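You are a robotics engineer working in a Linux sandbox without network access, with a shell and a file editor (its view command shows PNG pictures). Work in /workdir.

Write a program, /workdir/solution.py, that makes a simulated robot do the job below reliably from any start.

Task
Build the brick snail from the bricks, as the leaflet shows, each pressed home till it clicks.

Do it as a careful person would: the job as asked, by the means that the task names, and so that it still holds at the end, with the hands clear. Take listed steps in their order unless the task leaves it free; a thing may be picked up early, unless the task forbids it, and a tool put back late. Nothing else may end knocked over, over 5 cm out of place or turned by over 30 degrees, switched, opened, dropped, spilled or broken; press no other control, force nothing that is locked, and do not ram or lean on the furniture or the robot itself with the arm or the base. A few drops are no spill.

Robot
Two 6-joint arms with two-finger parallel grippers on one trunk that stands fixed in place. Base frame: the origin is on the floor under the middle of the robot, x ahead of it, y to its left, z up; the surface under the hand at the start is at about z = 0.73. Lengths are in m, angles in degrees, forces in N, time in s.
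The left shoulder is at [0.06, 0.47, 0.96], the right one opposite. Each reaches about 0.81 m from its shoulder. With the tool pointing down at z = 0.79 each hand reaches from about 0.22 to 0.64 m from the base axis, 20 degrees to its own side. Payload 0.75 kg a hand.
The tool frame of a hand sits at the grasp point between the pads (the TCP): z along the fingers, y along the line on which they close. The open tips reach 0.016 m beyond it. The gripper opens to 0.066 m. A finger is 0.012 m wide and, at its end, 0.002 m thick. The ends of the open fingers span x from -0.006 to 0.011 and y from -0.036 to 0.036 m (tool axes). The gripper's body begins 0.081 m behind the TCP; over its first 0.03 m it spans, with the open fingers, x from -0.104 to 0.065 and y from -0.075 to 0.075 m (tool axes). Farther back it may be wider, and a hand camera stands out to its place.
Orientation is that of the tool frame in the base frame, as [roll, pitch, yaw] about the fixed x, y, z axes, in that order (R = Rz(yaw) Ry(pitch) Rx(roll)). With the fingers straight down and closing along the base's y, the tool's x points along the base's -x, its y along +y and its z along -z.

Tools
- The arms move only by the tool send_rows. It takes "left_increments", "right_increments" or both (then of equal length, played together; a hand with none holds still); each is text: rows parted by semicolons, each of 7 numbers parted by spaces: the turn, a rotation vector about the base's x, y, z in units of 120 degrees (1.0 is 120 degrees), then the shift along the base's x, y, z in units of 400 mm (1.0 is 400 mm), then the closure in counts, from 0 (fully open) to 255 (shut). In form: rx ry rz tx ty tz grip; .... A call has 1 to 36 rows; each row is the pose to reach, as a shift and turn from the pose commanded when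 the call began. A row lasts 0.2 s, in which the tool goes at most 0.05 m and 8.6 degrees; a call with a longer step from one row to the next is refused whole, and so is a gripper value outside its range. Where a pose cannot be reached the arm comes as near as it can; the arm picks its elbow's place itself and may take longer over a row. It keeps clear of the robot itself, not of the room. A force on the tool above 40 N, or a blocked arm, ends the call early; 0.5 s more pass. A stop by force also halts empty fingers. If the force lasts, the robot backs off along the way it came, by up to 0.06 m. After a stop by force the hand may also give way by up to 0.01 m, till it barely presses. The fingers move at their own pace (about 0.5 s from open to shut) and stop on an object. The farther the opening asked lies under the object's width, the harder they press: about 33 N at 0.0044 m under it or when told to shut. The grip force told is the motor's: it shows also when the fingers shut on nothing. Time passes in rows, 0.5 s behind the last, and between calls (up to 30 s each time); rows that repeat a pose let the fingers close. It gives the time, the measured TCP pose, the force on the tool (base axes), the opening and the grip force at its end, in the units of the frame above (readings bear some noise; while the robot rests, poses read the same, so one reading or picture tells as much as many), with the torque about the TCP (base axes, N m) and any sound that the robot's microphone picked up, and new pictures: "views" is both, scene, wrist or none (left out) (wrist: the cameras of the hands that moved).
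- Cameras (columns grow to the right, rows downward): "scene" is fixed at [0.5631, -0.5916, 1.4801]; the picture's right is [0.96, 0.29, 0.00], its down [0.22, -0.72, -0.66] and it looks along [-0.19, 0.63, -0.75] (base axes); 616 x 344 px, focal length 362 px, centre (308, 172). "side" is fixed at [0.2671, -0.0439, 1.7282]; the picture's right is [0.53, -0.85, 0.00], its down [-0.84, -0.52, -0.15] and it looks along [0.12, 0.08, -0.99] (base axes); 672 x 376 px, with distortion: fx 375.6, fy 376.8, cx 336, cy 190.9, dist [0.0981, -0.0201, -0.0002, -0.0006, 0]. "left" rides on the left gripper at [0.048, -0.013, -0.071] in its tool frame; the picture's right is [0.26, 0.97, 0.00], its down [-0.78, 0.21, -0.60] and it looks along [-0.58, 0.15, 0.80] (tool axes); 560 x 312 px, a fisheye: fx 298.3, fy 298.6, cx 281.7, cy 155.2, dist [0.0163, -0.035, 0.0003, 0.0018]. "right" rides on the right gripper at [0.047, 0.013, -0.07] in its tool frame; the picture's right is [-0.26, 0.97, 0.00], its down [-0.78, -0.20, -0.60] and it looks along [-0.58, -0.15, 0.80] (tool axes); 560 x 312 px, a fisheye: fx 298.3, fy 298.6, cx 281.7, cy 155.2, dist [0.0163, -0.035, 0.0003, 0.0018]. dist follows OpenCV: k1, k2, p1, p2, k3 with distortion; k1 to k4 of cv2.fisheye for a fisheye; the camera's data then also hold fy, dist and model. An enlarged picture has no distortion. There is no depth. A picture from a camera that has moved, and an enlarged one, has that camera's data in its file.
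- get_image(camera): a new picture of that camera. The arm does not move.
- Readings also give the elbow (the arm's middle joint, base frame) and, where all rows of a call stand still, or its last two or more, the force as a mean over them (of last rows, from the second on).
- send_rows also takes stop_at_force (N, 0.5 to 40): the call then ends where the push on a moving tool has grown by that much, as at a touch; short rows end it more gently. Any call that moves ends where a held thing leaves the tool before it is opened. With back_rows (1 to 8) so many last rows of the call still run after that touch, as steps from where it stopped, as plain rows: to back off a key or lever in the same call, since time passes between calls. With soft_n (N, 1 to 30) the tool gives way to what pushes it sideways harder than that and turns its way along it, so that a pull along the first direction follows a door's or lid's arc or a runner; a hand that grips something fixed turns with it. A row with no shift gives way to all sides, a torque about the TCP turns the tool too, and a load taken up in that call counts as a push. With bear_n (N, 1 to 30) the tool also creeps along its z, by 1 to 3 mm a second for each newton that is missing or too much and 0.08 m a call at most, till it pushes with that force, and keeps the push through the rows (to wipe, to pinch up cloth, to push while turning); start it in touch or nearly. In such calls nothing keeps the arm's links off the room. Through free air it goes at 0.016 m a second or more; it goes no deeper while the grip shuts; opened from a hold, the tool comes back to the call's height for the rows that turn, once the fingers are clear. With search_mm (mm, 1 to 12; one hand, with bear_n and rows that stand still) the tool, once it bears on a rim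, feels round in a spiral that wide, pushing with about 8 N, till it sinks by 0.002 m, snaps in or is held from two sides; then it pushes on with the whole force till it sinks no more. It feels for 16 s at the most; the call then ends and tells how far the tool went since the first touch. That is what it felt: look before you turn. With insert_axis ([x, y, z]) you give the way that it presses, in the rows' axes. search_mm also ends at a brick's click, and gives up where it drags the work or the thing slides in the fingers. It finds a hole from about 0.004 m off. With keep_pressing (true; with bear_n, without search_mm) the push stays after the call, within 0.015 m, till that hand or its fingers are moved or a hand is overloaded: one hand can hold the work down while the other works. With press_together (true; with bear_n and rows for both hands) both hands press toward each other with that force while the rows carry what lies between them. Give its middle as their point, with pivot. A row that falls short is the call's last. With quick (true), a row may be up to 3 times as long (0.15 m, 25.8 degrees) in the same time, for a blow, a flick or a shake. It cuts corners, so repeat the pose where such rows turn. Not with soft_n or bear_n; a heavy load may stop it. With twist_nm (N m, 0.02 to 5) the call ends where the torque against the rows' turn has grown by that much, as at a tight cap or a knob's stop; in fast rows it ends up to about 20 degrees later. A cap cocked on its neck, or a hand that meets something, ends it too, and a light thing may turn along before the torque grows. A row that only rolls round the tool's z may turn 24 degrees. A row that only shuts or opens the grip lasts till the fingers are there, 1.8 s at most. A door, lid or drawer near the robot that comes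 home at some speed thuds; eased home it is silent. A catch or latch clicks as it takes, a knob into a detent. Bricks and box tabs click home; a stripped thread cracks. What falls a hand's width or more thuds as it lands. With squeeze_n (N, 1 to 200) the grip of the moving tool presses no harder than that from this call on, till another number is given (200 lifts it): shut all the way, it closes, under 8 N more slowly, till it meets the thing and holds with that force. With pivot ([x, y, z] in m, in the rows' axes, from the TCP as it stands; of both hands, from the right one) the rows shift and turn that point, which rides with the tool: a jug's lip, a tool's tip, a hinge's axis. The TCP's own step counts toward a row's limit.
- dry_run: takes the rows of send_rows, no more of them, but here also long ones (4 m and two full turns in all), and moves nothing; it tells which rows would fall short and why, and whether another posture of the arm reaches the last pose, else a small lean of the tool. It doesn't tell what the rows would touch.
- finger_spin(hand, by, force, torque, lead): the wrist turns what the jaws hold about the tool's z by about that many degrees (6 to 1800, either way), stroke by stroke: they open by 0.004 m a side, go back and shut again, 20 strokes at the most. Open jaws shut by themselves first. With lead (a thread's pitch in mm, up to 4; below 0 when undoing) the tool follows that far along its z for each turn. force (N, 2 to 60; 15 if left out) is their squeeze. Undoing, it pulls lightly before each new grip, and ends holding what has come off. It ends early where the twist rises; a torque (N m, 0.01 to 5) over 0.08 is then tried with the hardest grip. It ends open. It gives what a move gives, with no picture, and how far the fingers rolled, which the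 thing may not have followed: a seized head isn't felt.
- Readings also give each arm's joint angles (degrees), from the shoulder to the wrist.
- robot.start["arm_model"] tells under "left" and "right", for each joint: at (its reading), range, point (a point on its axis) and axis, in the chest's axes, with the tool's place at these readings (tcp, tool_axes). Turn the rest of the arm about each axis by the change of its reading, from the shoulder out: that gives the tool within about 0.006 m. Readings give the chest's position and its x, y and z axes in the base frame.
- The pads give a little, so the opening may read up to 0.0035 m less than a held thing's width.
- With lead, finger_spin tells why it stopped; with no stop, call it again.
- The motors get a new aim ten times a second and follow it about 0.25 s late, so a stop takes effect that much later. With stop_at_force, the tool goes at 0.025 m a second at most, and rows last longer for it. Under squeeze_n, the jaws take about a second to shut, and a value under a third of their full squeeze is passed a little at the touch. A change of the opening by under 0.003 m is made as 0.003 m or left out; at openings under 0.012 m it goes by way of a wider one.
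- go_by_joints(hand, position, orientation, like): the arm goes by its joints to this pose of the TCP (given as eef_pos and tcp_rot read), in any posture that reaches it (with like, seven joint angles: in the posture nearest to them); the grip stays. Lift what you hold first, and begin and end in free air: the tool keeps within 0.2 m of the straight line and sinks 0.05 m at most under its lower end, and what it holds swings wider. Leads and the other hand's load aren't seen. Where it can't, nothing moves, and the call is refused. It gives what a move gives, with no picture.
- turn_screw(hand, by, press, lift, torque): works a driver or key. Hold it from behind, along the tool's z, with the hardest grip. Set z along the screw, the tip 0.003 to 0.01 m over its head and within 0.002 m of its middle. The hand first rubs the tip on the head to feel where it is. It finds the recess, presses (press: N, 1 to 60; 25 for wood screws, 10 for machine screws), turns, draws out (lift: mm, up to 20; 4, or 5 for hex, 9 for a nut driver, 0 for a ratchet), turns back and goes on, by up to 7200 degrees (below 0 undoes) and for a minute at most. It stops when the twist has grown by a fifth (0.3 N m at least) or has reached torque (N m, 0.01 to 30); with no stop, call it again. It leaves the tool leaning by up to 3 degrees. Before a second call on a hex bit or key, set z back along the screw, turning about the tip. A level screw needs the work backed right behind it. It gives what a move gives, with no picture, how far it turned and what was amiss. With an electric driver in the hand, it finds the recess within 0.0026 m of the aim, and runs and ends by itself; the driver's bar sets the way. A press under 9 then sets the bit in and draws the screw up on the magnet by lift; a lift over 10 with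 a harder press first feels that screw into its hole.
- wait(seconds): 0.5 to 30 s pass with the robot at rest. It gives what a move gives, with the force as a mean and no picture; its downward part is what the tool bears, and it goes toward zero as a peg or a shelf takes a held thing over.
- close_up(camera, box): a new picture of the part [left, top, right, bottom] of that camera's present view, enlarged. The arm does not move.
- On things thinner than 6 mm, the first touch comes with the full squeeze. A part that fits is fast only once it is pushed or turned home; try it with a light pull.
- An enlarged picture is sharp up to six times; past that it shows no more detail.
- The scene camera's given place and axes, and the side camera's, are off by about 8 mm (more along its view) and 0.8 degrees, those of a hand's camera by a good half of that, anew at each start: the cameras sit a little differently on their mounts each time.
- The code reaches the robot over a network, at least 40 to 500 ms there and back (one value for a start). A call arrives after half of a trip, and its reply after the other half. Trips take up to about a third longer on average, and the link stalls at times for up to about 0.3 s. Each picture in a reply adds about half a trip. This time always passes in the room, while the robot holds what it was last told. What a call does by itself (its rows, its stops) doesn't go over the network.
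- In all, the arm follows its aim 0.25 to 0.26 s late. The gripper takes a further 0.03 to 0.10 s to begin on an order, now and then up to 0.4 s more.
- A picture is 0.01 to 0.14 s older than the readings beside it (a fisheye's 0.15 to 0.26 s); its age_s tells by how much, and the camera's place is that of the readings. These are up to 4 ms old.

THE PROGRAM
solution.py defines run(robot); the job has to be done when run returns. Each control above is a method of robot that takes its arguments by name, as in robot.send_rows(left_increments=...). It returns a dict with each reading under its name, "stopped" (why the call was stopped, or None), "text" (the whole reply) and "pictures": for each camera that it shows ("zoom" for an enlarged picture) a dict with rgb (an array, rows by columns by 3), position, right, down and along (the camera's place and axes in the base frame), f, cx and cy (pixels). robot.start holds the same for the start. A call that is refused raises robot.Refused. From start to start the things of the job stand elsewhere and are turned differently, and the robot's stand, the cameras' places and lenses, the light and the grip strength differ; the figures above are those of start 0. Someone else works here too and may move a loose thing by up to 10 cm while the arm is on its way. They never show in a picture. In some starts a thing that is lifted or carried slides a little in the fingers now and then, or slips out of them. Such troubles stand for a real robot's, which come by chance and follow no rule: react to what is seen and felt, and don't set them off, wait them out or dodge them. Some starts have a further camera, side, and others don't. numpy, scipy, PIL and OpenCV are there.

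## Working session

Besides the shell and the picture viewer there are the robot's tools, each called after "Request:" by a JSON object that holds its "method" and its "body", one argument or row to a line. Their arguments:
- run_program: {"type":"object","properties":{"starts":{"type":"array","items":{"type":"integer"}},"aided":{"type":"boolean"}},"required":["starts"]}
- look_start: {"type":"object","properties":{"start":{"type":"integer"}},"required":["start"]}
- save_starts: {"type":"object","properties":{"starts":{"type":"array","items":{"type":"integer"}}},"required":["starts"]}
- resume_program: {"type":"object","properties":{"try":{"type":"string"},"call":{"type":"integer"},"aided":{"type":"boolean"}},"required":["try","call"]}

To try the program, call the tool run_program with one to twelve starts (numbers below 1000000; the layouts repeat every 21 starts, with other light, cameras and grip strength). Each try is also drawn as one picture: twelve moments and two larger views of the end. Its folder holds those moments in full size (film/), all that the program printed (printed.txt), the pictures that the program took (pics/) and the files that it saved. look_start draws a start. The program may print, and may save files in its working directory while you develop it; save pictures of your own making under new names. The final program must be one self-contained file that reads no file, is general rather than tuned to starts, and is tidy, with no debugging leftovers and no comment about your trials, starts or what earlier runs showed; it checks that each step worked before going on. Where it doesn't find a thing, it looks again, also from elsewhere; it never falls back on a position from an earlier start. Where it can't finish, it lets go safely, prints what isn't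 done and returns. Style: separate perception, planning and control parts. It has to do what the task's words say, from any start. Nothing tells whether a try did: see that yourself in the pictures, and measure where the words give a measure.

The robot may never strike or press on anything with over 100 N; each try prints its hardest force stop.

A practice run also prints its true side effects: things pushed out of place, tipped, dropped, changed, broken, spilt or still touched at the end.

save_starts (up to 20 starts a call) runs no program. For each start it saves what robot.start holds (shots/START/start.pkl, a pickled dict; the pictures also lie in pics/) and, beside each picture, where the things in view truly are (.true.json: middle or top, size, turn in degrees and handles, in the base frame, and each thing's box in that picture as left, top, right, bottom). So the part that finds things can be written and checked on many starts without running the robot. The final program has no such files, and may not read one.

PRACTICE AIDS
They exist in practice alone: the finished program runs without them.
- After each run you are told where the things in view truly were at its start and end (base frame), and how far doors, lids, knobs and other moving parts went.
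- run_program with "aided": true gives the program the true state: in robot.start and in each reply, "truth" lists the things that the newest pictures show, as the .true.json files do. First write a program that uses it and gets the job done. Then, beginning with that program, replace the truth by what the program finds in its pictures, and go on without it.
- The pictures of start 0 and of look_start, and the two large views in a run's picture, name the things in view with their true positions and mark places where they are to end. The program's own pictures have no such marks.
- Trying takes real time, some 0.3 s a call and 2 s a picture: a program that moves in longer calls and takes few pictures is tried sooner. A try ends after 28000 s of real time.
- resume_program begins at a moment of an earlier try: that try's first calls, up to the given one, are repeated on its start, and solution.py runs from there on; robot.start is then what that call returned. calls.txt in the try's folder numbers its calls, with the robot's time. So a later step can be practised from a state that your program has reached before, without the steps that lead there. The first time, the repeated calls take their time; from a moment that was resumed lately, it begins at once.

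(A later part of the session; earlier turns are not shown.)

```bash
cd /workdir && cat src/d_hand_eye.py src/e_finding.py src/f_kinematics.py
```

```text
# ======================================================================================
# Perception: the hand in its own camera.
# ======================================================================================

FINGER_TIP = 16 * MM
FINGER_WEDGE = MM * np.array([(5.2, 0, 16), (-5.2, 0, 16), (-24.8, 5.3, -40), (-24.8, 26.1, -40), (16.2, 26.1, -40)])
FINGER_KNUCKLE = MM * np.array([(13.9 + 11.6 * np.cos(a), y, -52.2 + 11.6 * np.sin(a))
                                for a in np.arange(12) * np.pi / 6 for y in (4.4, 23.6)])
FINGER_ROOT = MM * box_corners((-25, 3, -58), (10, 27, -40))


def on_fingers(points, opening):
    """Points of one finger, placed on both, in the tool's frame."""
    return [(points + (0, opening / 2, 0)) * (1, side, 1) for side in (1, -1)]


def block_fingers(view, mount, opening):
    for part in (FINGER_WEDGE, FINGER_KNUCKLE, FINGER_ROOT):
        for corners in on_fingers(part, opening):
            view.block(apply(inverse(mount), corners), grow=3)


def finger_outline(view, mount, opening):
    """Points on the outline of the finger ends (camera frame) and the outward normals in the picture."""
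    points, normals = [], []
    for corners in on_fingers(FINGER_WEDGE, opening):
        corners = apply(inverse(mount), corners)
        pixels = view.project(corners)
        ring = ConvexHull(pixels).vertices
        for i, j in zip(ring, np.roll(ring, -1)):
            if min(i, j) < 2:
                i, j = sorted((i, j))
                normal = unit(pixels[j] - pixels[i])[::-1] * (1, -1)
                normal *= np.sign(normal @ (pixels[i] - pixels.mean(0)))
                for share in np.linspace(0.1, 0.9, 10) if j < 2 else np.linspace(0.02, 0.4, 20):
                    points.append(corners[i] + share * (corners[j] - corners[i]))
                    normals.append(normal)
    return np.array(points), np.array(normals)


def fit_mount(views, mount, opening):
    """The camera's true place on the hand, from the outline of the dark fingers, and how well the worse one fits.

    Of views from several places the brightest pixels are taken, so that dark things behind drop out.
    """
    view = views[0]
    grey = np.max([other.rgb.mean(2) for other in views], axis=0).astype(np.float32)
    grey /= np.median(grey[:len(grey) // 2])
    for step, blur in ((2.5 * MM, 3.5), (0.6 * MM, 1.5), (0.15 * MM, 0.8)):
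        points, normals = finger_outline(view, mount, opening)
        offsets = np.array(list(itertools.product(range(-9, 10), repeat=3))) * step
        pixels = view.project(points - offsets[:, None])
        gx, gy = (lookup(slope, pixels) for slope in gradients(grey, blur))
        rise = gx * normals[:, 0] + gy * normals[:, 1] - np.abs(gy * normals[:, 0] - gx * normals[:, 1])
        scores = rise / (np.abs(rise) + 0.1 / blur)
        best = scores.mean(1).argmax()
        mount = mount @ shift(*offsets[best])
    return mount, min(half.mean() for half in np.array_split(scores[best], 2))


def between_the_pads(seen, kind):
    """The pose in the tool's frame that a part takes when the pads shut on it."""
    if kind is PLATE:
        return seen
    if kind is ROUND:
        across = unit(np.array([0, 1, 0]) - seen[1, 2] * seen[:3, 2])
    else:
        across = max((sign * axis for axis in seen[:3, :3].T for sign in (1, -1)), key=lambda axis: axis[1])
    middle = apply(seen, UP * kind.height / 2)
    return shift(middle[0], 0, middle[2]) @ pose(turn(np.cross(across, (0, 1, 0)))) @ shift(*-middle) @ seen


def fit_held(view, kind, mount, held, expected):
    """Fits a brick in the fingers. If it has slid, other places along the pads are tried."""
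    def attempt(guess):
        start = inverse(mount) @ guess
        prior = start, spread(start, 3 * MM, 3 * MM, 3 * DEG, 3 * DEG)
        return refine(view, kind.alone, refine(view, kind.alone, start, 2.5 * MM, prior).pose, 0.7 * MM, prior)

    best = attempt(held)
    if best.score < max(expected, 0.5):
        slides = itertools.product((-6, -3, 0, 3, 6), (-3, 0, 3, 6), (-20, -10, 0, 10, 20))
        others = [attempt(pose(turn((0, tilt * DEG, 0)), (x * MM, 0, z * MM)) @ held) for x, z, tilt in slides]
        better = [fit for fit in others if fit.score > best.score + 0.04]
        best = max([best] + better, key=lambda fit: (fit.score - 0.3) * fit.count)
    return best


def offset_from(target, brick, kind):
    """How far the worst stud of a brick is off to the side of its target, and how high the brick stands."""
    relative = inverse(target) @ brick
    return np.linalg.norm((apply(relative, kind.sockets) - kind.sockets)[:, :2], axis=1).max(), relative[2, 3]


def hangs_on(view, model, brick, target, screens):
    """Whether the plate has come up with a brick that was lifted off `target`; poses in the camera's frame."""
    tilts = [(0, 0, 0), (4, 0, 0), (-4, 0, 0), (0, 4, 0), (0, -4, 0)]
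    guesses = [brick @ pose(turn(np.array(tilt) * DEG), -3 * MM * UP) @ inverse(target) for tilt in tilts]
    fit = max((refine(view, model, guess, 3 * MM, screens=screens) for guess in guesses), key=lambda fit: fit.score)
    log('    hang? %.2f' % fit.score, fmt(difference(inverse(fit.pose) @ brick, target))) #D
    return fit.score > 0.5 and norm(difference(brick, fit.pose @ target)[:3]) < 6 * MM


def misfit(view, model, plate, place):
    """How far a built brick stands above its place, with the plate at this pose in the camera's frame."""
    screens = [(kind, plate @ at) for kind, at in model if at is not place.pose]
    fits = []
    for rise in np.arange(0, 4.6, 1.5) * MM:
        guess = plate @ raised(place.pose, rise)
        prior = guess, spread(guess, 0.4 * MM, 2 * MM, 1.5 * DEG, 0.5 * DEG)
        fits.append(refine(view, place.kind.alone, guess, 0.8 * MM, prior, screens))
    fit = max(fits, key=lambda fit: fit.score)
    log('    misfit', place, '%.2f n%d' % (fit.score, fit.count), fmt(difference(inverse(plate) @ fit.pose, place.pose))) #D
    return apply(inverse(plate @ place.pose) @ fit.pose, place.kind.sockets)[:, 2].max() if fit.score > 0.5 else np.inf


# ======================================================================================
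# Perception: finding the plate, the bricks and the free table in a view from above.
# ======================================================================================

AREA_NEAR, AREA_FAR, AREA_SIDE = 0.14, 0.80, 0.53
GRAIN = 0.8 * MM
GLARE = 0.5
STUD_LEVEL = TABLE + BRICK_HEIGHT + STUD_HEIGHT

TINTS = dict(white=(0, 0, 0), black=(0, 0, 0), yellow=(0.54, 0.26, -0.8), red=(0.81, -0.35, -0.47), blue=(-0.65, -0.1, 0.75))

Sighting = namedtuple("Sighting", "kind pose tint score")
Census = namedtuple("Census", "plate loose ground")


def zoom_boxes(view):
    """Parts of a fixed camera's picture that cover the work area finely enough when enlarged."""
    grid = np.array(list(itertools.product(np.linspace(AREA_NEAR + 0.02, AREA_FAR - 0.02, 40),
                                           np.linspace(0.03 - AREA_SIDE, AREA_SIDE - 0.03, 60), [TABLE])))
    grid = grid[view.shows(view.pixels(grid), 0)]
    pixels, scales = view.pixels(grid), view.focal / np.linalg.norm(grid - view.frame[:3, 3], axis=1)
    boxes = []
    while len(pixels):
        first = pixels[:, 1].argmin()
        size, margin = np.minimum(view.size * GRAIN * scales[first], view.size), 15 * MM * scales[first]
        band = pixels[:, 1] < pixels[first, 1] + size[1] - 2 * margin
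        low = np.clip(np.array([pixels[band, 0].min(), pixels[first, 1]]) - margin, 0, view.size - size)
        high = low + size
        done = ((pixels >= np.where(low > 0, low + margin - 1, -1))
                & (pixels <= np.where(high < view.size - 0.5, high - margin, np.inf))).all(1)
        boxes.append([round(value) for value in (*low, *high)])
        pixels, scales = pixels[~done], scales[~done]
    return boxes


def from_above(views):
    """Joins views from one place into the picture that a camera there would take looking straight down."""
    eye = views[0].frame[:3, 3]
    size = round(2 * AREA_SIDE / GRAIN), round((AREA_FAR - AREA_NEAR) / GRAIN)
    top = View(dict(rgb=np.zeros((*size[::-1], 3)), position=eye, right=(0, -1, 0), down=(-1, 0, 0), along=-UP,
                    f=(eye[2] - TABLE) / GRAIN, cx=(AREA_SIDE - eye[1]) / GRAIN, cy=(AREA_FAR - eye[0]) / GRAIN), GLARE)
    total = np.zeros((*size[::-1], 4), np.float32)
    for view in views:
        inside = np.pad(view.blocked[1:-1, 1:-1] == 0, 1).astype(np.uint8)
        weight = np.minimum(cv2.distanceTransform(inside, cv2.DIST_L2, 3), 25)[..., None]
        layers = np.concatenate([view.rgb * weight, weight], -1)
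        total += cv2.warpPerspective(layers, np.linalg.inv(top.rays()) @ view.rays(), size)
    top.rgb = (total[..., :3] / np.maximum(total[..., 3:], 1e-3)).clip(0, 255).astype(np.uint8)
    top.blocked = cv2.dilate((total[..., 3] < 1).astype(np.uint8), np.ones((5, 5)))
    return top


def stud_spots(top):
    """Places in a view from above that look like a stud, the clearest first."""
    scale = top.focal / (top.frame[2, 3] - STUD_LEVEL)
    gx, gy = (slope.mean(2) for slope in top.slopes)
    response = np.zeros_like(gx)
    for angle in np.arange(16) * np.pi / 8:
        cos, sin = np.float32([np.cos(angle), np.sin(angle)])
        across, sideways = gx * cos + gy * sin, np.abs(gy * cos - gx * sin)
        for radius, sign in ((STUD_INNER, 1), (STUD_OUTER, -1)):
            clean = np.maximum(np.maximum(sign * across, -GLARE * sign * across) - 0.7 * sideways - 0.004, 0)
            back = np.float32([[1, 0, -radius * scale * cos], [0, 1, -radius * scale * sin]])
            response += cv2.warpAffine(clean / (clean + 0.03), back, tuple(top.size)) / 32
    rows, columns = np.nonzero((response == cv2.dilate(response, np.ones((15, 15)))) & (response > 0.27) & (top.blocked == 0))
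    order = np.argsort(-response[rows, columns])
    return top.ground(np.c_[columns, rows][order], STUD_LEVEL)


def fit_level(view, bodies, guess, slack):
    """Refines the pose of a group that lies level on the table; the guess is in the base frame."""
    seen = inverse(view.frame) @ guess
    prior = seen, spread(seen, 10 * MM, 8 * MM, 1 * DEG, 8 * DEG)
    return refine(view, bodies, refine(view, bodies, seen, slack, prior).pose, 1 * MM, prior)


def on_the_table(view, frame):
    """The pose on the table that looks most like this pose in the camera's frame."""
    found = view.frame @ frame
    return flat_pose(*view.ground(view.project(frame[:3, 3]), TABLE), yaw_of(found))


def mostly_seen(view, kind, frame):
    return view.shows(view.project(apply(frame, kind.point))).mean() > 0.7


def best_turn(search, kind, step):
    yaws = np.arange(0, kind.symmetry, step) if kind.symmetry else [0]
    return max((search.best(kind.alone, flat_pose(*search.spot[:2], TABLE, yaw)) for yaw in yaws), key=lambda found: found[0])


def find_plate(top, spots, model):
    """Looks for the plate, with what is built on it, where studs are crowded. Returns its fit or None."""
    best = -np.inf, None
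    for _ in range(3):
        close = np.linalg.norm(spots[:, None] - spots, axis=2) < 70 * MM
        if len(spots) == 0 or close.sum(1).max() < 12:
            break
        crowd = close[close.sum(1).argmax()]
        middle = np.r_[spots[crowd, :2].mean(0), TABLE + PLATE_HEIGHT + 2 * MM]
        _, guess = best_turn(Search(top, middle, 70 * MM, 0.13, 1.2 * MM), PLATE, 1.5 * DEG)
        seen = fit_level(top, PLATE.alone, guess, 3 * MM).pose
        for twin in PLATE.twins():
            fit = fit_level(top, model, top.frame @ count_studs(top, model, seen @ twin, guess), 1 * MM)
            weight = evidence(top, model, fit.pose)
            log('    plate? %.2f %.0f' % (fit.score, weight), (top.frame @ fit.pose)[:3, 3]) #D
            if fit.score > 0.36 and mostly_seen(top, PLATE, fit.pose) and weight > best[0]:
                best = weight, fit
        if best[1] is not None:
            break
        spots = spots[~crowd]
    return best[1]


def tint_of(view, kind, frame):
    """The hue of a brick at this pose in the camera's frame: a vector, of unit length unless the brick is pale."""
    inner = (kind.corners - kind.corners.mean(0)) * 0.85 + kind.corners.mean(0)
    mask = np.zeros_like(view.blocked)
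    cv2.fillConvexPoly(mask, cv2.convexHull(view.project(apply(frame, inner)).astype(np.int32)), 1)
    tints = view.log[mask > 0] - view.log[mask > 0].mean(1, keepdims=True)
    vivid = np.linalg.norm(tints, axis=1)
    tint = np.median(tints[vivid >= np.median(vivid)], axis=0)
    return tint / max(norm(tint), 0.6)


def find_brick(top, spot):
    """Tries every kind of brick round a spot. Returns the kind that fits best and its fit."""
    search = Search(top, spot - 2 * MM * UP, 27 * MM, 62 * MM, GRAIN)
    fits = [(kind, fit_level(top, kind.alone, best_turn(search, kind, 2.4 * MM / kind.half[0])[1], 2.5 * MM))
            for kind in (ROUND, TWO, SLOPE, THREE, FOUR)]
    return max(fits, key=lambda option: (option[1].score - 0.38) * option[1].count)


def find_parts(top, model):
    """Sightings of the plate and of the upright bricks. What is found is left out of the further search."""
    spots, found, unseen = stud_spots(top), [], top.blocked.copy()

    def note(kind, fit, bodies):
        found.append(Sighting(kind, on_the_table(top, fit.pose), tint_of(top, kind, fit.pose), fit.score))
        for shape, place in bodies:
            top.block(apply(fit.pose @ place, np.r_[shape.corners, shape.studs]), grow=2)

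    fit = find_plate(top, spots, model)
    if fit:
        note(PLATE, fit, model)
    for spot in spots[top.shows(top.pixels(spots))][:160]:
        for _ in range(2):
            if not top.shows(top.pixels(spot)):
                break
            kind, fit = find_brick(top, spot)
            find_parts.all.append((spot, kind, fit)) #D
            if fit.score < 0.53 or fit.stud_score < 0.4 or not mostly_seen(top, kind, fit.pose):
                break
            note(kind, fit, kind.alone)
    top.blocked = unseen
    return found
find_parts.all = [] #D


def merged(known, fresh):
    """Adds what only a further view shows, shifted by as much as the two views differ on the things round it."""
    gaps = np.array([[apart(a.pose, b.pose) + (a.kind is not b.kind or norm(a.tint - b.tint) > 0.6)
                      for b in fresh] for a in known]).reshape(len(known), len(fresh))
    pairs = [(known[i], fresh[j]) for i, j in zip(*linear_sum_assignment(np.minimum(gaps, 0.06))) if gaps[i, j] < 0.06]
    result = list(known)
    for sighting in fresh:
        if any(sighting is b for _, b in pairs):
            continue
        if pairs:
            weights = [1 / (apart(b.pose, sighting.pose) ** 2 + 0.05 ** 2) ** 2 for _, b in pairs]
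            offset = np.average([a.pose[:3, 3] - b.pose[:3, 3] for a, b in pairs], axis=0, weights=weights)
            sighting = sighting._replace(pose=shift(*offset) @ sighting.pose)
        rivals = [other for other in result if apart(other.pose, sighting.pose) < other.kind.half[1] + sighting.kind.half[1] - 6 * MM]
        if all(other.kind.half[0] < sighting.kind.half[0] for other in rivals):
            result = [other for other in result if not any(other is rival for rival in rivals)] + [sighting]
    return result


def among(frame, others):
    return any(apart(frame, other) < 20 * MM for other in others)


def allot(sightings, places, doubted):
    """Pairs sightings with the places that still need a brick. Those at doubted poses are the last choice."""
    def cost(sighting, place):
        if sighting.kind is not place.kind:
            return 9
        return norm(sighting.tint - TINTS[place.colour]) - sighting.score + 0.4 * among(sighting.pose, doubted)

    costs = np.array([[cost(sighting, place) for place in places] for sighting in sightings]).reshape(len(sightings), len(places))
    return [Piece(places[j].colour, places[j].kind, sightings[i].pose)
            for i, j in zip(*linear_sum_assignment(np.minimum(costs, 0.3))) if costs[i, j] < 0.3]


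class Ground:
    """A map of where the table is bare but for the parts. `blocks` are the dark boxes that stand on it."""

    CELL = 5 * GRAIN
    TALL = 78 * MM

    def __init__(self, top, sightings, earlier=None):
        ticks = np.arange(AREA_NEAR, AREA_FAR, self.CELL), np.arange(-AREA_SIDE, AREA_SIDE, self.CELL)
        self.grid = np.stack(np.broadcast_arrays(ticks[0][:, None], ticks[1], TABLE), -1)
        pixels = top.pixels(self.grid)
        slope = np.sqrt(sum((part ** 2).mean(2) for part in gradients(top.log, 1.5)))
        smooth = (lookup(cv2.dilate(slope, np.ones((5, 5))), pixels) < 0.024) & top.shows(pixels)
        labels = cv2.connectedComponents(self._grown(smooth, -8 * MM).astype(np.uint8), connectivity=4)[1]
        bare, parts = np.zeros_like(smooth), np.zeros_like(smooth)
        for sighting in sightings:
            gaps = level_gaps(self.grid, column_of(sighting.kind, sighting.pose))
            votes = np.bincount(labels[gaps < 40 * MM], minlength=2)[1:]
            bare |= (labels == votes.argmax() + 1) & (votes.max() > 0)
            parts |= gaps < 22 * MM
        grey = cv2.GaussianBlur(top.log.mean(2), (0, 0), 2)
        dark = (grey < np.median(lookup(grey, pixels)[bare | parts]) - 0.45).astype(np.uint8) & (top.blocked == 0)
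        strays = np.unique(labels[~self._hull(parts) | (lookup(dark, pixels) > 0)])
        bare = self._grown(self._grown(bare | (labels > 0) & ~np.isin(labels, strays), 14 * MM), -6 * MM)
        table = self._hull(bare)
        self.extent = self._grown(self._hull(parts), 60 * MM) | (earlier.extent if earlier else False)
        free = (bare | parts & table) & self.extent
        self._room = self._depth(free) - self._depth(~free)
        self.blocks = self._blocks(top, (lookup(dark, pixels) > 0) & table & ~bare & ~parts) or (earlier.blocks if earlier else [])

    def _blocks(self, top, dark):
        """A box stands where both its foot and its top fall within a dark outline."""
        count, labels = cv2.connectedComponents(self._grown(self._grown(dark, -10 * MM), 10 * MM).astype(np.uint8))
        tops = top.ground(top.pixels(self.grid + self.TALL * UP), TABLE)
        blocks = []
        for outline in (self._hull(labels == label) for label in range(1, count)):
            foot = self.grid[outline & self._read(outline, tops)]
            middle, size, angle = cv2.minAreaRect(foot[:, :2].astype(np.float32))
            if min(size) > 40 * MM:
                blocks.append(Column(flat_pose(*middle, 0, angle * DEG), np.array(size) / 2 + 10 * MM, TABLE + self.TALL + 4 * MM))
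        return blocks

    def _depth(self, mask):
        """For each cell of a region: how far it is from the nearest cell outside."""
        return np.minimum(cv2.distanceTransform(mask.astype(np.uint8), cv2.DIST_L2, 5), 250) * self.CELL

    def _grown(self, mask, by):
        return self._depth(~mask) <= by if by > 0 else self._depth(mask) > -by

    @staticmethod
    def _hull(mask):
        hull = np.zeros(mask.shape, np.uint8)
        if mask.any():
            cv2.fillConvexPoly(hull, cv2.convexHull(cv2.findNonZero(mask.astype(np.uint8))), 1)
        return hull > 0

    def _read(self, field, points):
        cells = np.rint((points[..., :2] - self.grid[0, 0, :2]) / self.CELL).astype(int).clip(0, np.array(field.shape) - 1)
        return field[cells[..., 0], cells[..., 1]]

    def room(self, points):
        """How far inside the bare table these points lie."""
        return self._read(self._room, points)

    def gap(self, points):
        """How far these points are from the nearest block."""
        return np.min([np.ones(points.shape[:-1])] + [level_gaps(points, block) for block in self.blocks], axis=0)

    def spots(self, radius):
        spots = self.grid[::4, ::4].reshape(-1, 3)
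        return spots[self.room(spots) > radius]


def survey(tops, model, places, doubted, ground):
    """Takes in views from above, one after the other, until the plate and a brick for each place are found."""
    sightings, views = [], []
    for top in tops:
        fresh = find_parts(top, model)
        views.append((len(fresh), top))
        sightings = merged(sightings, fresh)
        plate = max((seen for seen in sightings if seen.kind is PLATE), key=lambda seen: seen.score, default=None)
        loose = allot(sightings, places, doubted)
        log('  SURVEY', len(fresh), len(sightings), len(loose), 'of', len(places), bool(plate), ['%.2f' % seen.score for seen in fresh]); draw_top(top, fresh) #D
        if plate and len(loose) == len(places) and not any(among(piece.pose, doubted) for piece in loose):
            break
    return plate and Census(plate.pose, loose, Ground(max(views, key=lambda view: view[0])[1], sightings, ground))


# ======================================================================================
# Planning: the arm's kinematics.
# ======================================================================================

class Chain:
    """One arm: waist, shoulder, elbow and a wrist of three axes that meet in a point.

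    `bias` is what has to be added to the joints' readings to give their true angles, as far as known.
    """

    def __init__(self, model, chest):
        used = [k for k, axis in enumerate(model["axis"]) if norm(axis) > 0.5]
        self.used, self.bias = used, np.zeros(6)
        self.limits = np.array(model["range"])[used] * DEG
        points = apply(chest, np.array(model["point"])[used])
        self.shoulder = points[1]
        self.hand = np.sign(model["axis"][0][2])
        self.upper = norm(points[2] - points[1])
        self.fore = norm(points[4] - points[2])
        self.tool = norm(apply(chest, model["tcp"]) - points[4])
        upper = points[2] - points[1]
        self.crook = np.arctan2(norm(upper[:2]), upper[2]) - model["at"][1] * DEG

    def links(self, q):
        """The elbow's place, the wrist's place and the tool's pose."""
        plane = turn(UP * self.hand * q[0])
        elbow = self.shoulder + self.upper * plane @ (np.sin(q[1] + self.crook), 0, np.cos(q[1] + self.crook))
        fore = plane @ turn((0, q[1] + q[2], 0))
        wrist = elbow + self.fore * fore[:, 2]
        axes = fore @ turn(UP * self.hand * q[3]) @ turn((0, q[4], 0)) @ turn(UP * self.hand * q[5])
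        return elbow, wrist, pose(axes, wrist + self.tool * axes[:, 2])

    def forward(self, q):
        return self.links(q)[2]

    def stretch(self, frame):
        """How far the wrist is from the shoulder when the tool is at `frame`."""
        return norm(frame[:3, 3] - self.tool * frame[:3, 2] - self.shoulder)

    def solve(self, frame, near=None):
        """The joint angles for a tool pose, elbow up. Out of reach, the arm is stretched toward it.

        The last joint is not sent the long way round from `near` for a pose just past its end.
        """
        reach = frame[:3, 3] - self.tool * frame[:3, 2] - self.shoulder
        span = norm(reach)
        bearing = np.arctan2(reach[1], reach[0])
        inner, bend = np.arccos(np.clip([
            (self.upper ** 2 + span ** 2 - self.fore ** 2) / (2 * self.upper * span),
            (span ** 2 - self.upper ** 2 - self.fore ** 2) / (2 * self.upper * self.fore)], -1, 1))
        lean = np.arctan2(norm(reach[:2]), reach[2]) - inner
        rest = (turn(UP * bearing) @ turn((0, lean + bend, 0))).T @ frame[:3, :3]
        q = np.array([self.hand * bearing, lean - self.crook, bend + self.crook,
                      self.hand * np.arctan2(rest[1, 2], rest[0, 2]), np.arccos(np.clip(rest[2, 2], -1, 1)),
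                      self.hand * np.arctan2(rest[2, 1], -rest[2, 0])])
        if near is not None and abs(wrap(q[5] - near[5])) < 25 * DEG:
            q[5] = near[5] + wrap(q[5] - near[5])
        return q

    def steps(self, start, end):
        """Joint angles from `start` to `end`, kept inside their limits, each no more than a row from the last."""
        end = np.clip(end, self.limits[:, 0] + DEG, self.limits[:, 1] - DEG)
        step = difference(self.forward(end), self.forward(start))
        if norm(step[:3]) < 0.048 and norm(step[3:]) < 8.3 * DEG and np.abs(end - start).max() < 20 * DEG:
            return [end]
        middle = (start + end) / 2
        return self.steps(start, middle) + self.steps(middle, end)

    def jacobian(self, q):
        here = self.forward(q)
        return np.array([difference(self.forward(q + 1e-4 * step), here) / 1e-4 for step in np.eye(6)]).T
```

```bash
cd /workdir && cat src/g_plans.py
```

```text
# ======================================================================================
# Planning: grasps, free spots and the plate's place.
# ======================================================================================

DOWN = pose(turn((0, np.pi, 0)))
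GRIP_DEPTH = 11.5 * MM
STUD_SPAN = PITCH + 2 * STUD_OUTER
FULL_OPENING = 66 * MM
PICK_REACH, SEAT_REACH = 0.59, 0.56
BODY_FRONT = 0.255
AMPLE, SCANT = 7 * MM, 1.5 * MM
RISKY = 4.5
JOINT_MARGINS = np.array([14, 1.5, 8, 14, 14, 14]) * DEG

Column = namedtuple("Column", "pose half top")
Grasp = namedtuple("Grasp", "cost tool opening")
Relay = namedtuple("Relay", "chain grasp target")
Drag = namedtuple("Drag", "chain tool move")


def column_of(kind, frame):
    """The upright box that a part takes up."""
    corners = apply(frame, np.r_[kind.corners, kind.studs])
    across = unit(max(frame[:2, :3].T, key=norm))
    footprint = flat_pose(0, 0, 0, np.arctan2(across[1], across[0]))
    inside = apply(inverse(footprint), corners)
    low, high = inside.min(0), inside.max(0)
    return Column(footprint @ shift(*(low + high)[:2] / 2), (high - low)[:2] / 2, high[2])


def level_gaps(points, column):
    outside = np.abs(apply(inverse(column.pose), points)[..., :2]) - column.half
    return np.linalg.norm(np.maximum(outside, 0), axis=-1) + np.minimum(outside.max(-1), 0)


def clearance(points, columns):
    """How near the points come to the columns. Height above a column counts as room."""
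    return min([np.maximum(level_gaps(points, c), 2 * (points[..., 2] - c.top)).min() for c in columns], default=1.0)


def hand_points(opening):
    """Points on the fingers, their rail, the camera and the housing opposite it, in the tool's frame."""
    finger = [(share * (6 + 0.34 * min(h, 56)), side * (2.5 + 0.43 * min(h, 56)), 16 - h)
              for h in (0, 4, 8, 12, 18, 26, 36, 46, 56, 66, 76, 86) for share in (-1, -0.5, 0, 0.5, 1) for side in (0, 1)]
    rail = [(x, y, z) for x, z in ((-38, -99), (-28, -81), (-7, -81), (14, -81), (28, -99)) for y in range(-75, 76, 15)]
    camera = [(x, y, z) for x, z in ((30, -80), (45, -69), (55, -69), (65, -78)) for y in (-24, -8, 8, 24)]
    housing = [(x, y, z) for x, z in ((-60, -114), (-82, -104), (-104, -96), (-114, -114)) for y in (-22, 0, 22)]
    return np.concatenate([*on_fingers(MM * np.array(finger), opening), MM * np.array(rail + camera + housing)])


class Layout:
    """What is known of the things on the table.

    `doubted` are poses where a brick was looked for in vain, `foiled` are tool poses where a grasp went wrong.
    """

    def __init__(self):
        self.ground = self.plate = None
        self.loose, self.built = [], []
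        self.doubted, self.foiled = [], []

    def take_in(self, census):
        """Notes where things are now. The ends of a bare plate keep their names."""
        plate = census.plate
        if self.plate and not self.built:
            plate = max((plate @ twin for twin in PLATE.twins()), key=lambda twin: twin[:3, 0] @ self.plate.pose[:3, 0])
        self.plate, self.loose, self.ground = Piece("green", PLATE, plate), census.loose, census.ground

    def model(self):
        return PLATE.alone + [(brick.kind, brick.pose) for brick in self.built]

    def missing(self):
        return [place for place in LEAFLET if place not in self.built]

    def failures(self, tool):
        return sum(apart(tool, other) < 20 * MM and norm(difference(tool, other)[3:]) < 12 * DEG for other in self.foiled)

    def without(self, piece):
        other = copy.copy(self)
        other.loose = [loose for loose in self.loose if loose is not piece]
        return other

    def columns(self, but=(), near=None, within=0.2):
        parts = [(piece.kind, piece.pose) for piece in self.loose + [self.plate] if piece not in but]
        parts += [(brick.kind, self.plate.pose @ brick.pose) for brick in self.built]
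        return self.ground.blocks + [column_of(kind, at) for kind, at in parts if near is None or apart(at, near) < within + kind.half[0]]


def strain(chain, tool):
    """The cost of a low tool pose near the end of the arm's reach or near the robot's body; infinite past them."""
    q = chain.solve(tool) - chain.bias
    spare = np.minimum(q - chain.limits[:, 0], chain.limits[:, 1] - q)
    stretch = chain.stretch(tool)
    if stretch > PICK_REACH or (spare < JOINT_MARGINS).any() or q[4] < 16 * DEG:
        return np.inf
    told = chain.forward(q)
    jutting = 60 * MM * max(told[0, 0], 0) ** 2 * np.clip(4 * told[0, 2], 0, 1)
    ahead = apply(told, -0.1 * UP)[0] - BODY_FRONT + 16 * MM * told[0, 0] ** 2 - jutting
    excesses = (stretch - 0.55) / 0.04, (8 * DEG - spare[1]) / (4 * DEG), (20 * MM - ahead) / (12 * MM)
    return sum(max(excess, 0) ** 2 for excess in excesses) + abs(q[5]) / 8 if ahead > 0 else np.inf


def within_reach(chain, tool):
    return strain(chain, tool) < np.inf


def holds(kind, for_building):
    """Ways to take an upright part: (cost, the tool's pose in the part's frame, width between the pads)."""
    if kind is PLATE:
        places = [(i * PITCH, j * PITCH) for i in range(-5, 6) for j in (-2, 0, 2)]
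        for (x, y), quarter, lean in itertools.product(places, range(4), (0, -15, 15, -25, 25)):
            tips = flat_pose(x, y, PLATE_HEIGHT + 1 * MM, quarter * np.pi / 2) @ pose(turn((0, lean * DEG, 0)))
            yield 8 * np.hypot(x, y) + abs(lean) / 15, tips @ shift(z=FINGER_TIP) @ DOWN, STUD_SPAN
        return
    crosswise = kind is TWO or (kind is THREE and not for_building)
    yaws = range(0, 360, 15 if kind is ROUND else 90 if crosswise else 180)
    leans = [(0, 0)] if for_building else itertools.product(range(-40, 41, 5), (0, -10, 10))
    for yaw, (lean, sideways) in itertools.product(yaws, leans):
        length, width = kind.half if yaw % 180 == 0 else kind.half[::-1]
        spare = min(max(length - 16 * MM, 0), 6 * MM if for_building else np.inf)
        for along in {0, -spare, spare}:
            depth = GRIP_DEPTH if for_building else 10 * MM if sideways else 8 * MM + abs(lean) * 0.08 * MM
            tips = shift(-3 * MM if kind is SLOPE else 0) @ flat_pose(0, 0, depth, yaw * DEG) @ shift(along)
            tool = tips @ pose(turn((0, lean * DEG, 0)) @ turn((sideways * DEG, 0, 0))) @ shift(z=FINGER_TIP) @ DOWN
            cost = (lean / 25) ** 2 + abs(sideways) / 4 + 40 * abs(along)
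            yield cost, tool, 2 * width + abs(sideways) * 0.2 * MM


def cramp(room):
    """The cost of passing things with no more room than this."""
    return (max(AMPLE - room, 0) / (3 * MM)) ** 2 if room >= SCANT else np.inf


def rate_hold(chain, layout, tool, width, columns, margins=(8 * MM, 5 * MM, 3 * MM)):
    """The cost of bringing the open hand to this pose, and the best opening for it."""
    effort = strain(chain, tool) + max(unit((chain.shoulder - tool[:3, 3])[:2]) @ tool[:2, 2], 0)
    if effort == np.inf:
        return np.inf, 0.0
    safety, opening = -1.0, 0.0
    for margin in margins:
        trial = min(width + 2 * margin, FULL_OPENING)
        points = apply(tool, hand_points(trial))
        room = min(clearance(points, columns), (trial - width) / 2, 3 * (points[:, 2].min() - TABLE - 3 * MM))
        safety, opening = max((safety, opening), (room, trial))
        if room >= margin - 1e-6:
            break
    return effort + cramp(safety) + 3 * layout.failures(tool), opening


def grasps(chain, layout, piece, for_building=False):
    """All ways in which this arm can take a piece, the best first."""
    columns = layout.columns([piece], piece.pose)
    margins = (2.4 * MM,) if piece.kind is PLATE else (8 * MM, 5 * MM, 3 * MM)
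    found = []
    for cost, hold, width in sorted(holds(piece.kind, for_building), key=lambda option: option[0]):
        if found and cost > found[0].cost + 2 and piece.kind is not PLATE:
            break
        extra, opening = rate_hold(chain, layout, piece.pose @ hold, width, columns, margins)
        if extra < np.inf:
            found = sorted(found + [Grasp(cost + extra, hold, opening)], key=lambda grasp: grasp.cost)
    return found


def seatings(chain, layout, place, hold):
    """The poses, in the plate's frame, in which a brick so held can be set on its place, with costs, the best first."""
    found = []
    for twin in place.kind.twins(24):
        target = place.pose @ twin
        closing = (target @ hold)[:3, 1]
        across_the_wall = abs(closing[0 if place.kind is ROUND else 1]) > 0.99
        effort = strain(chain, layout.plate.pose @ target @ hold) if across_the_wall else np.inf
        if effort < np.inf:
            found.append((effort + 100 * apart(target @ hold, shift(*footing(place))), target))
    return sorted(found, key=lambda option: option[0])


def building_grasp(chain, layout, piece, place):
    """The best grasp with which the piece can go straight to its place, if there is a good one."""
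    options = [grasp._replace(cost=grasp.cost + cost) for grasp in grasps(chain, layout, piece, for_building=True)
               for cost, _ in seatings(chain, layout, place, grasp.tool)]
    return min(options, key=lambda grasp: grasp.cost, default=None)


def free_spots(chain, builder, layout, piece, keep_off=()):
    """Spots where the building arm can take a brick up again, the best first, with their costs.

    The building arm itself keeps the patch that both arms reach free, as far as it can.
    """
    spots = layout.ground.spots(18 * MM + norm(piece.kind.half))
    span = np.linalg.norm(spots[:, :2] - builder.shoulder[:2], axis=1)
    room = np.min([level_gaps(spots, column) for column in layout.columns([piece]) + list(keep_off)], axis=0)
    room -= norm(piece.kind.half)
    costs = (np.maximum(30 * MM - room, 0) / (10 * MM)) ** 2 + (np.maximum(span - 0.53, 0) / 0.03) ** 2
    costs += 4 * np.linalg.norm(spots[:, :2] - piece.pose[:2, 3], axis=1)
    if chain is builder:
        costs += 0.7 * (np.linalg.norm(spots[:, :2] - builder.shoulder[:2] * (1, -1), axis=1) < PICK_REACH + 0.04)
    good = np.flatnonzero((room > 8 * MM) & (span < PICK_REACH - 0.02) & (span > 0.25) & (layout.ground.gap(spots) > 75 * MM))
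    return [(costs[k], spots[k]) for k in good[np.argsort(costs[good])]]


def best_put_down(chain, builder, layout, piece, hold, opening, keep_off=()):
    """Where this arm best sets down a brick that it holds so: (cost, the brick's pose or None)."""
    best = np.inf, None
    for cost, spot in free_spots(chain, builder, layout, piece, keep_off):
        if cost > best[0]:
            break
        if norm((spot - chain.shoulder)[:2]) > PICK_REACH + chain.tool * norm(hold[:2, 2]) + 0.02:
            continue
        columns = layout.columns([piece], shift(*spot))
        for yaw in range(0, 360, 20):
            target = flat_pose(*spot, yaw * DEG)
            extra, _ = rate_hold(chain, layout, target @ hold, opening - 10 * MM, columns, (5 * MM,))
            if cost + extra < best[0]:
                again = holds(piece.kind, for_building=True)
                extra += min(c + rate_hold(builder, layout, target @ h, w, columns)[0] for c, h, w in again)
                best = min(best, (cost + extra, target), key=lambda option: option[0])
    return best


def plan_relay(chains, builder, layout, piece, keep_off=()):
    """How a brick is best carried to a free spot, or None."""
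    best = np.inf, None
    for chain in chains:
        tried = set()
        for grasp in grasps(chain, layout, piece):
            lean = round(norm(grasp.tool[:2, 2]), 1)
            if grasp.cost < min(best[0], RISKY) and lean not in tried:
                tried.add(lean)
                cost, target = best_put_down(chain, builder, layout, piece, grasp.tool, grasp.opening, keep_off)
                best = min(best, (grasp.cost + cost, Relay(chain, grasp, target)), key=lambda option: option[0])
    return best[1]


def plan_making_way(chains, builder, layout, piece, keep_off=()):
    """Another brick that keeps this one from being relayed and can be moved, and where that one must not go."""
    for other in sorted(layout.without(piece).loose, key=lambda other: apart(other.pose, piece.pose)):
        relay = plan_relay(chains, builder, layout.without(other), piece, keep_off)
        if relay:
            needed = [Column(at, piece.kind.half + 15 * MM, TABLE) for at in (piece.pose, relay.target)] + list(keep_off)
            if plan_relay(chains, builder, layout, other, needed):
                return other, needed
    return None


def touches(chain, layout, piece):
    """Poses, in a brick's frame, in which the shut fingers rest between its studs, with costs, the best first."""
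    studs, found = piece.kind.studs, []
    columns = layout.columns([piece], piece.pose)
    gaps = [studs.mean(0)] if len(studs) <= 4 else [studs[k:k + 4].mean(0) for k in range(0, len(studs) - 2, 2)]
    outward = np.arctan2(*(piece.pose[:3, 3] - chain.shoulder)[1::-1])
    ways = [np.pi, *(outward + np.arange(-40, 41, 10) * DEG)]
    for gap, way, lean in itertools.product(gaps, ways, np.arange(0, 41, 5) * DEG):
        tips = flat_pose(*gap[:2], piece.kind.height, way - yaw_of(piece.pose)) @ pose(turn((0, -lean, 0)))
        tips = tips @ shift(5 * MM * np.sin(lean))
        tool = raised(tips, 3 * MM * np.sin(lean)) @ shift(z=FINGER_TIP) @ DOWN
        for hold in (tool @ flat_pose(0, 0, 0, roll) for roll in np.arange(4) * np.pi / 2):
            at = piece.pose @ hold
            cost = (lean / (25 * DEG)) ** 2 + abs(at[2, 1]) + strain(chain, at) + 3 * layout.failures(at)
            if cost < np.inf:
                found.append((cost + cramp(clearance(apply(at, hand_points(0)), columns)), hold))
    return sorted((option for option in found if option[0] < np.inf), key=lambda option: option[0])


def plan_drag(chains, layout, piece):
    """How a brick that cannot be gripped where it lies is best drawn over the table by the finger ends, or None."""
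    columns, others = layout.columns([piece], piece.pose), layout.without(piece)
    outline = apply(piece.pose, piece.kind.point[~piece.kind.on_stud][::4]) * (1, 1, 0)
    cramped = min(clearance(outline, columns), 12 * MM) - 0.1 * MM
    options = {chain: touches(chain, layout, piece)[:6] for chain in chains}
    best = np.inf, None
    for length, angle in itertools.product(np.arange(30, 120, 20) * MM, np.arange(0, 360, 20) * DEG):
        move = length * np.array([np.cos(angle), np.sin(angle), 0])
        steps = np.linspace(0, move, 8)[:, None]
        if min(clearance(outline + steps, columns), layout.ground.room(outline + move).min()) < cramped:
            continue
        moved = Piece(piece.colour, piece.kind, shift(*move) @ piece.pose)
        drags = [(cost + 10 * length + cramp(clearance(apply(piece.pose @ tool, hand_points(0)) + steps[1:], columns)),
                  Drag(chain, tool, move))
                 for chain in chains for cost, tool in options[chain] if within_reach(chain, moved.pose @ tool)]
        cost, drag = min(drags, key=lambda option: option[0], default=(np.inf, None))
        if cost < best[0]:
            then = min((grasp.cost for chain in chains for grasp in grasps(chain, others, moved)[:1]), default=np.inf)
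            best = min(best, (cost + then if then < RISKY else np.inf, drag), key=lambda option: option[0])
    return best[1]


def seat_margins(chain, plate, places, moves=np.zeros((1, 3))):
    """For each move of the plate from this pose: by how much all these places are then well within reach."""
    seats = np.array([(plate @ place.pose)[:3, 3] for place in places]) + moves[:, None]
    wrists = seats + UP * (GRIP_DEPTH + FINGER_TIP + 10 * MM + chain.tool)
    return np.minimum(SEAT_REACH - np.linalg.norm(wrists - chain.shoulder, axis=2), seats[..., 0] - BODY_FRONT - 30 * MM).min(1)


def sweep(start, goal):
    """Columns over the ground that the plate covers on its way."""
    step = difference(goal, start)
    return [Column(nudged(start, share * step), PLATE.half, TABLE + PLATE_HEIGHT) for share in np.linspace(0, 1, 6)]


def in_the_way(layout, goal):
    path = sweep(layout.plate.pose, goal)
    outlines = [apply(piece.pose, piece.kind.corners) for piece in layout.loose]
    return [piece for piece, corners in zip(layout.loose, outlines)
            if min(level_gaps(corners, column).min() for column in path) < 12 * MM]


def plan_site(chains, layout):
    """The arm that builds, and the plate's pose now and for building; a bare plate has no front or back."""
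    options = []
    ticks = np.arange(-14, 15) * 15 * MM
    moves = np.array(list(itertools.product(ticks, ticks, [0])))
    outline = PLATE.point[~PLATE.on_stud][::8]
    for chain, twin in itertools.product(chains, [np.eye(4)] if layout.built else PLATE.twins()):
        start = layout.plate.pose @ twin
        out_of_reach = sum(apart(piece.pose, shift(*chain.shoulder)) > PICK_REACH - 0.02 for piece in layout.loose)
        if seat_margins(chain, start, layout.missing()) > 0:
            options.append((0.3 * out_of_reach, chain, start, start))
        for yaw in np.arange(-60, 61, 15) * DEG:
            turned = nudged(start, np.r_[0, 0, 0, UP * yaw])
            margins = seat_margins(chain, turned, layout.missing(), moves)
            on_table = layout.ground.room(apply(turned, outline) + moves[:, None]).min(1) > 12 * MM
            for move in moves[on_table & (margins > 12 * MM) & (margins < 60 * MM)]:
                options.append((0.3 * out_of_reach + 1 + 12 * norm(move) + abs(yaw), chain, start, shift(*move) @ turned))
    best = np.inf, None
    for cost, chain, start, goal in sorted(options, key=lambda option: option[0]):
        if cost > best[0]:
            break
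        if goal is not start:
            cost += len(in_the_way(layout, goal @ inverse(start) @ layout.plate.pose))
            if layout.ground.gap(apply(goal, outline)).min() < 45 * MM:
                continue
        best = min(best, (cost, (chain, start, goal)), key=lambda option: option[0])
    return best[1]


def passing_height(chain, layout, start, goal, points):
    """The height at which the TCP takes these points of the hand and its load clear over all on the way."""
    postures = np.linspace(chain.solve(start), chain.solve(goal), 13)
    relative = np.concatenate([points @ chain.forward(q)[:3, :3].T for q in postures])
    radius = np.linalg.norm(relative[:, :2], axis=1)
    path = np.linspace(start[:3, 3], goal[:3, 3], 40)
    height = TABLE + BRICK_HEIGHT + STUD_HEIGHT - relative[:, 2].min()
    for column in layout.columns():
        near = radius > level_gaps(path, column).min() - 20 * MM
        if near.any():
            height = max(height, column.top - relative[near, 2].min())
    return height + 14 * MM


def open_side(layout, place):
    """The direction, in the plate's frame, that leads away from a place's neighbours in its layer."""
    offsets = [place.pose[:3, 3] - brick.pose[:3, 3] for brick in layout.built]
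    beside = [offset for offset in offsets if abs(offset[2]) < 1 * MM]
    return unit(min(beside, key=norm)) if beside else np.array([1.0, 0, 0])


def pressing_spot(place):
    """Where the finger ends best press on a brick's studs, in the plate's frame."""
    studs = apply(place.pose, place.kind.studs.mean(0))
    return studs if place.kind is SLOPE else np.r_[footing(place)[:2], studs[2]]


def topmost(layout):
    """The built bricks that can be pressed hard from above, the latest first."""
    def covers(upper, lower):
        return (upper.pose[2, 3] > lower.pose[2, 3]
                and level_gaps(pressing_spot(lower), column_of(upper.kind, upper.pose)) < PITCH - 1 * MM)

    return [brick for brick in reversed(layout.built)
            if brick.kind is not ROUND and not any(covers(other, brick) for other in layout.built)]
```

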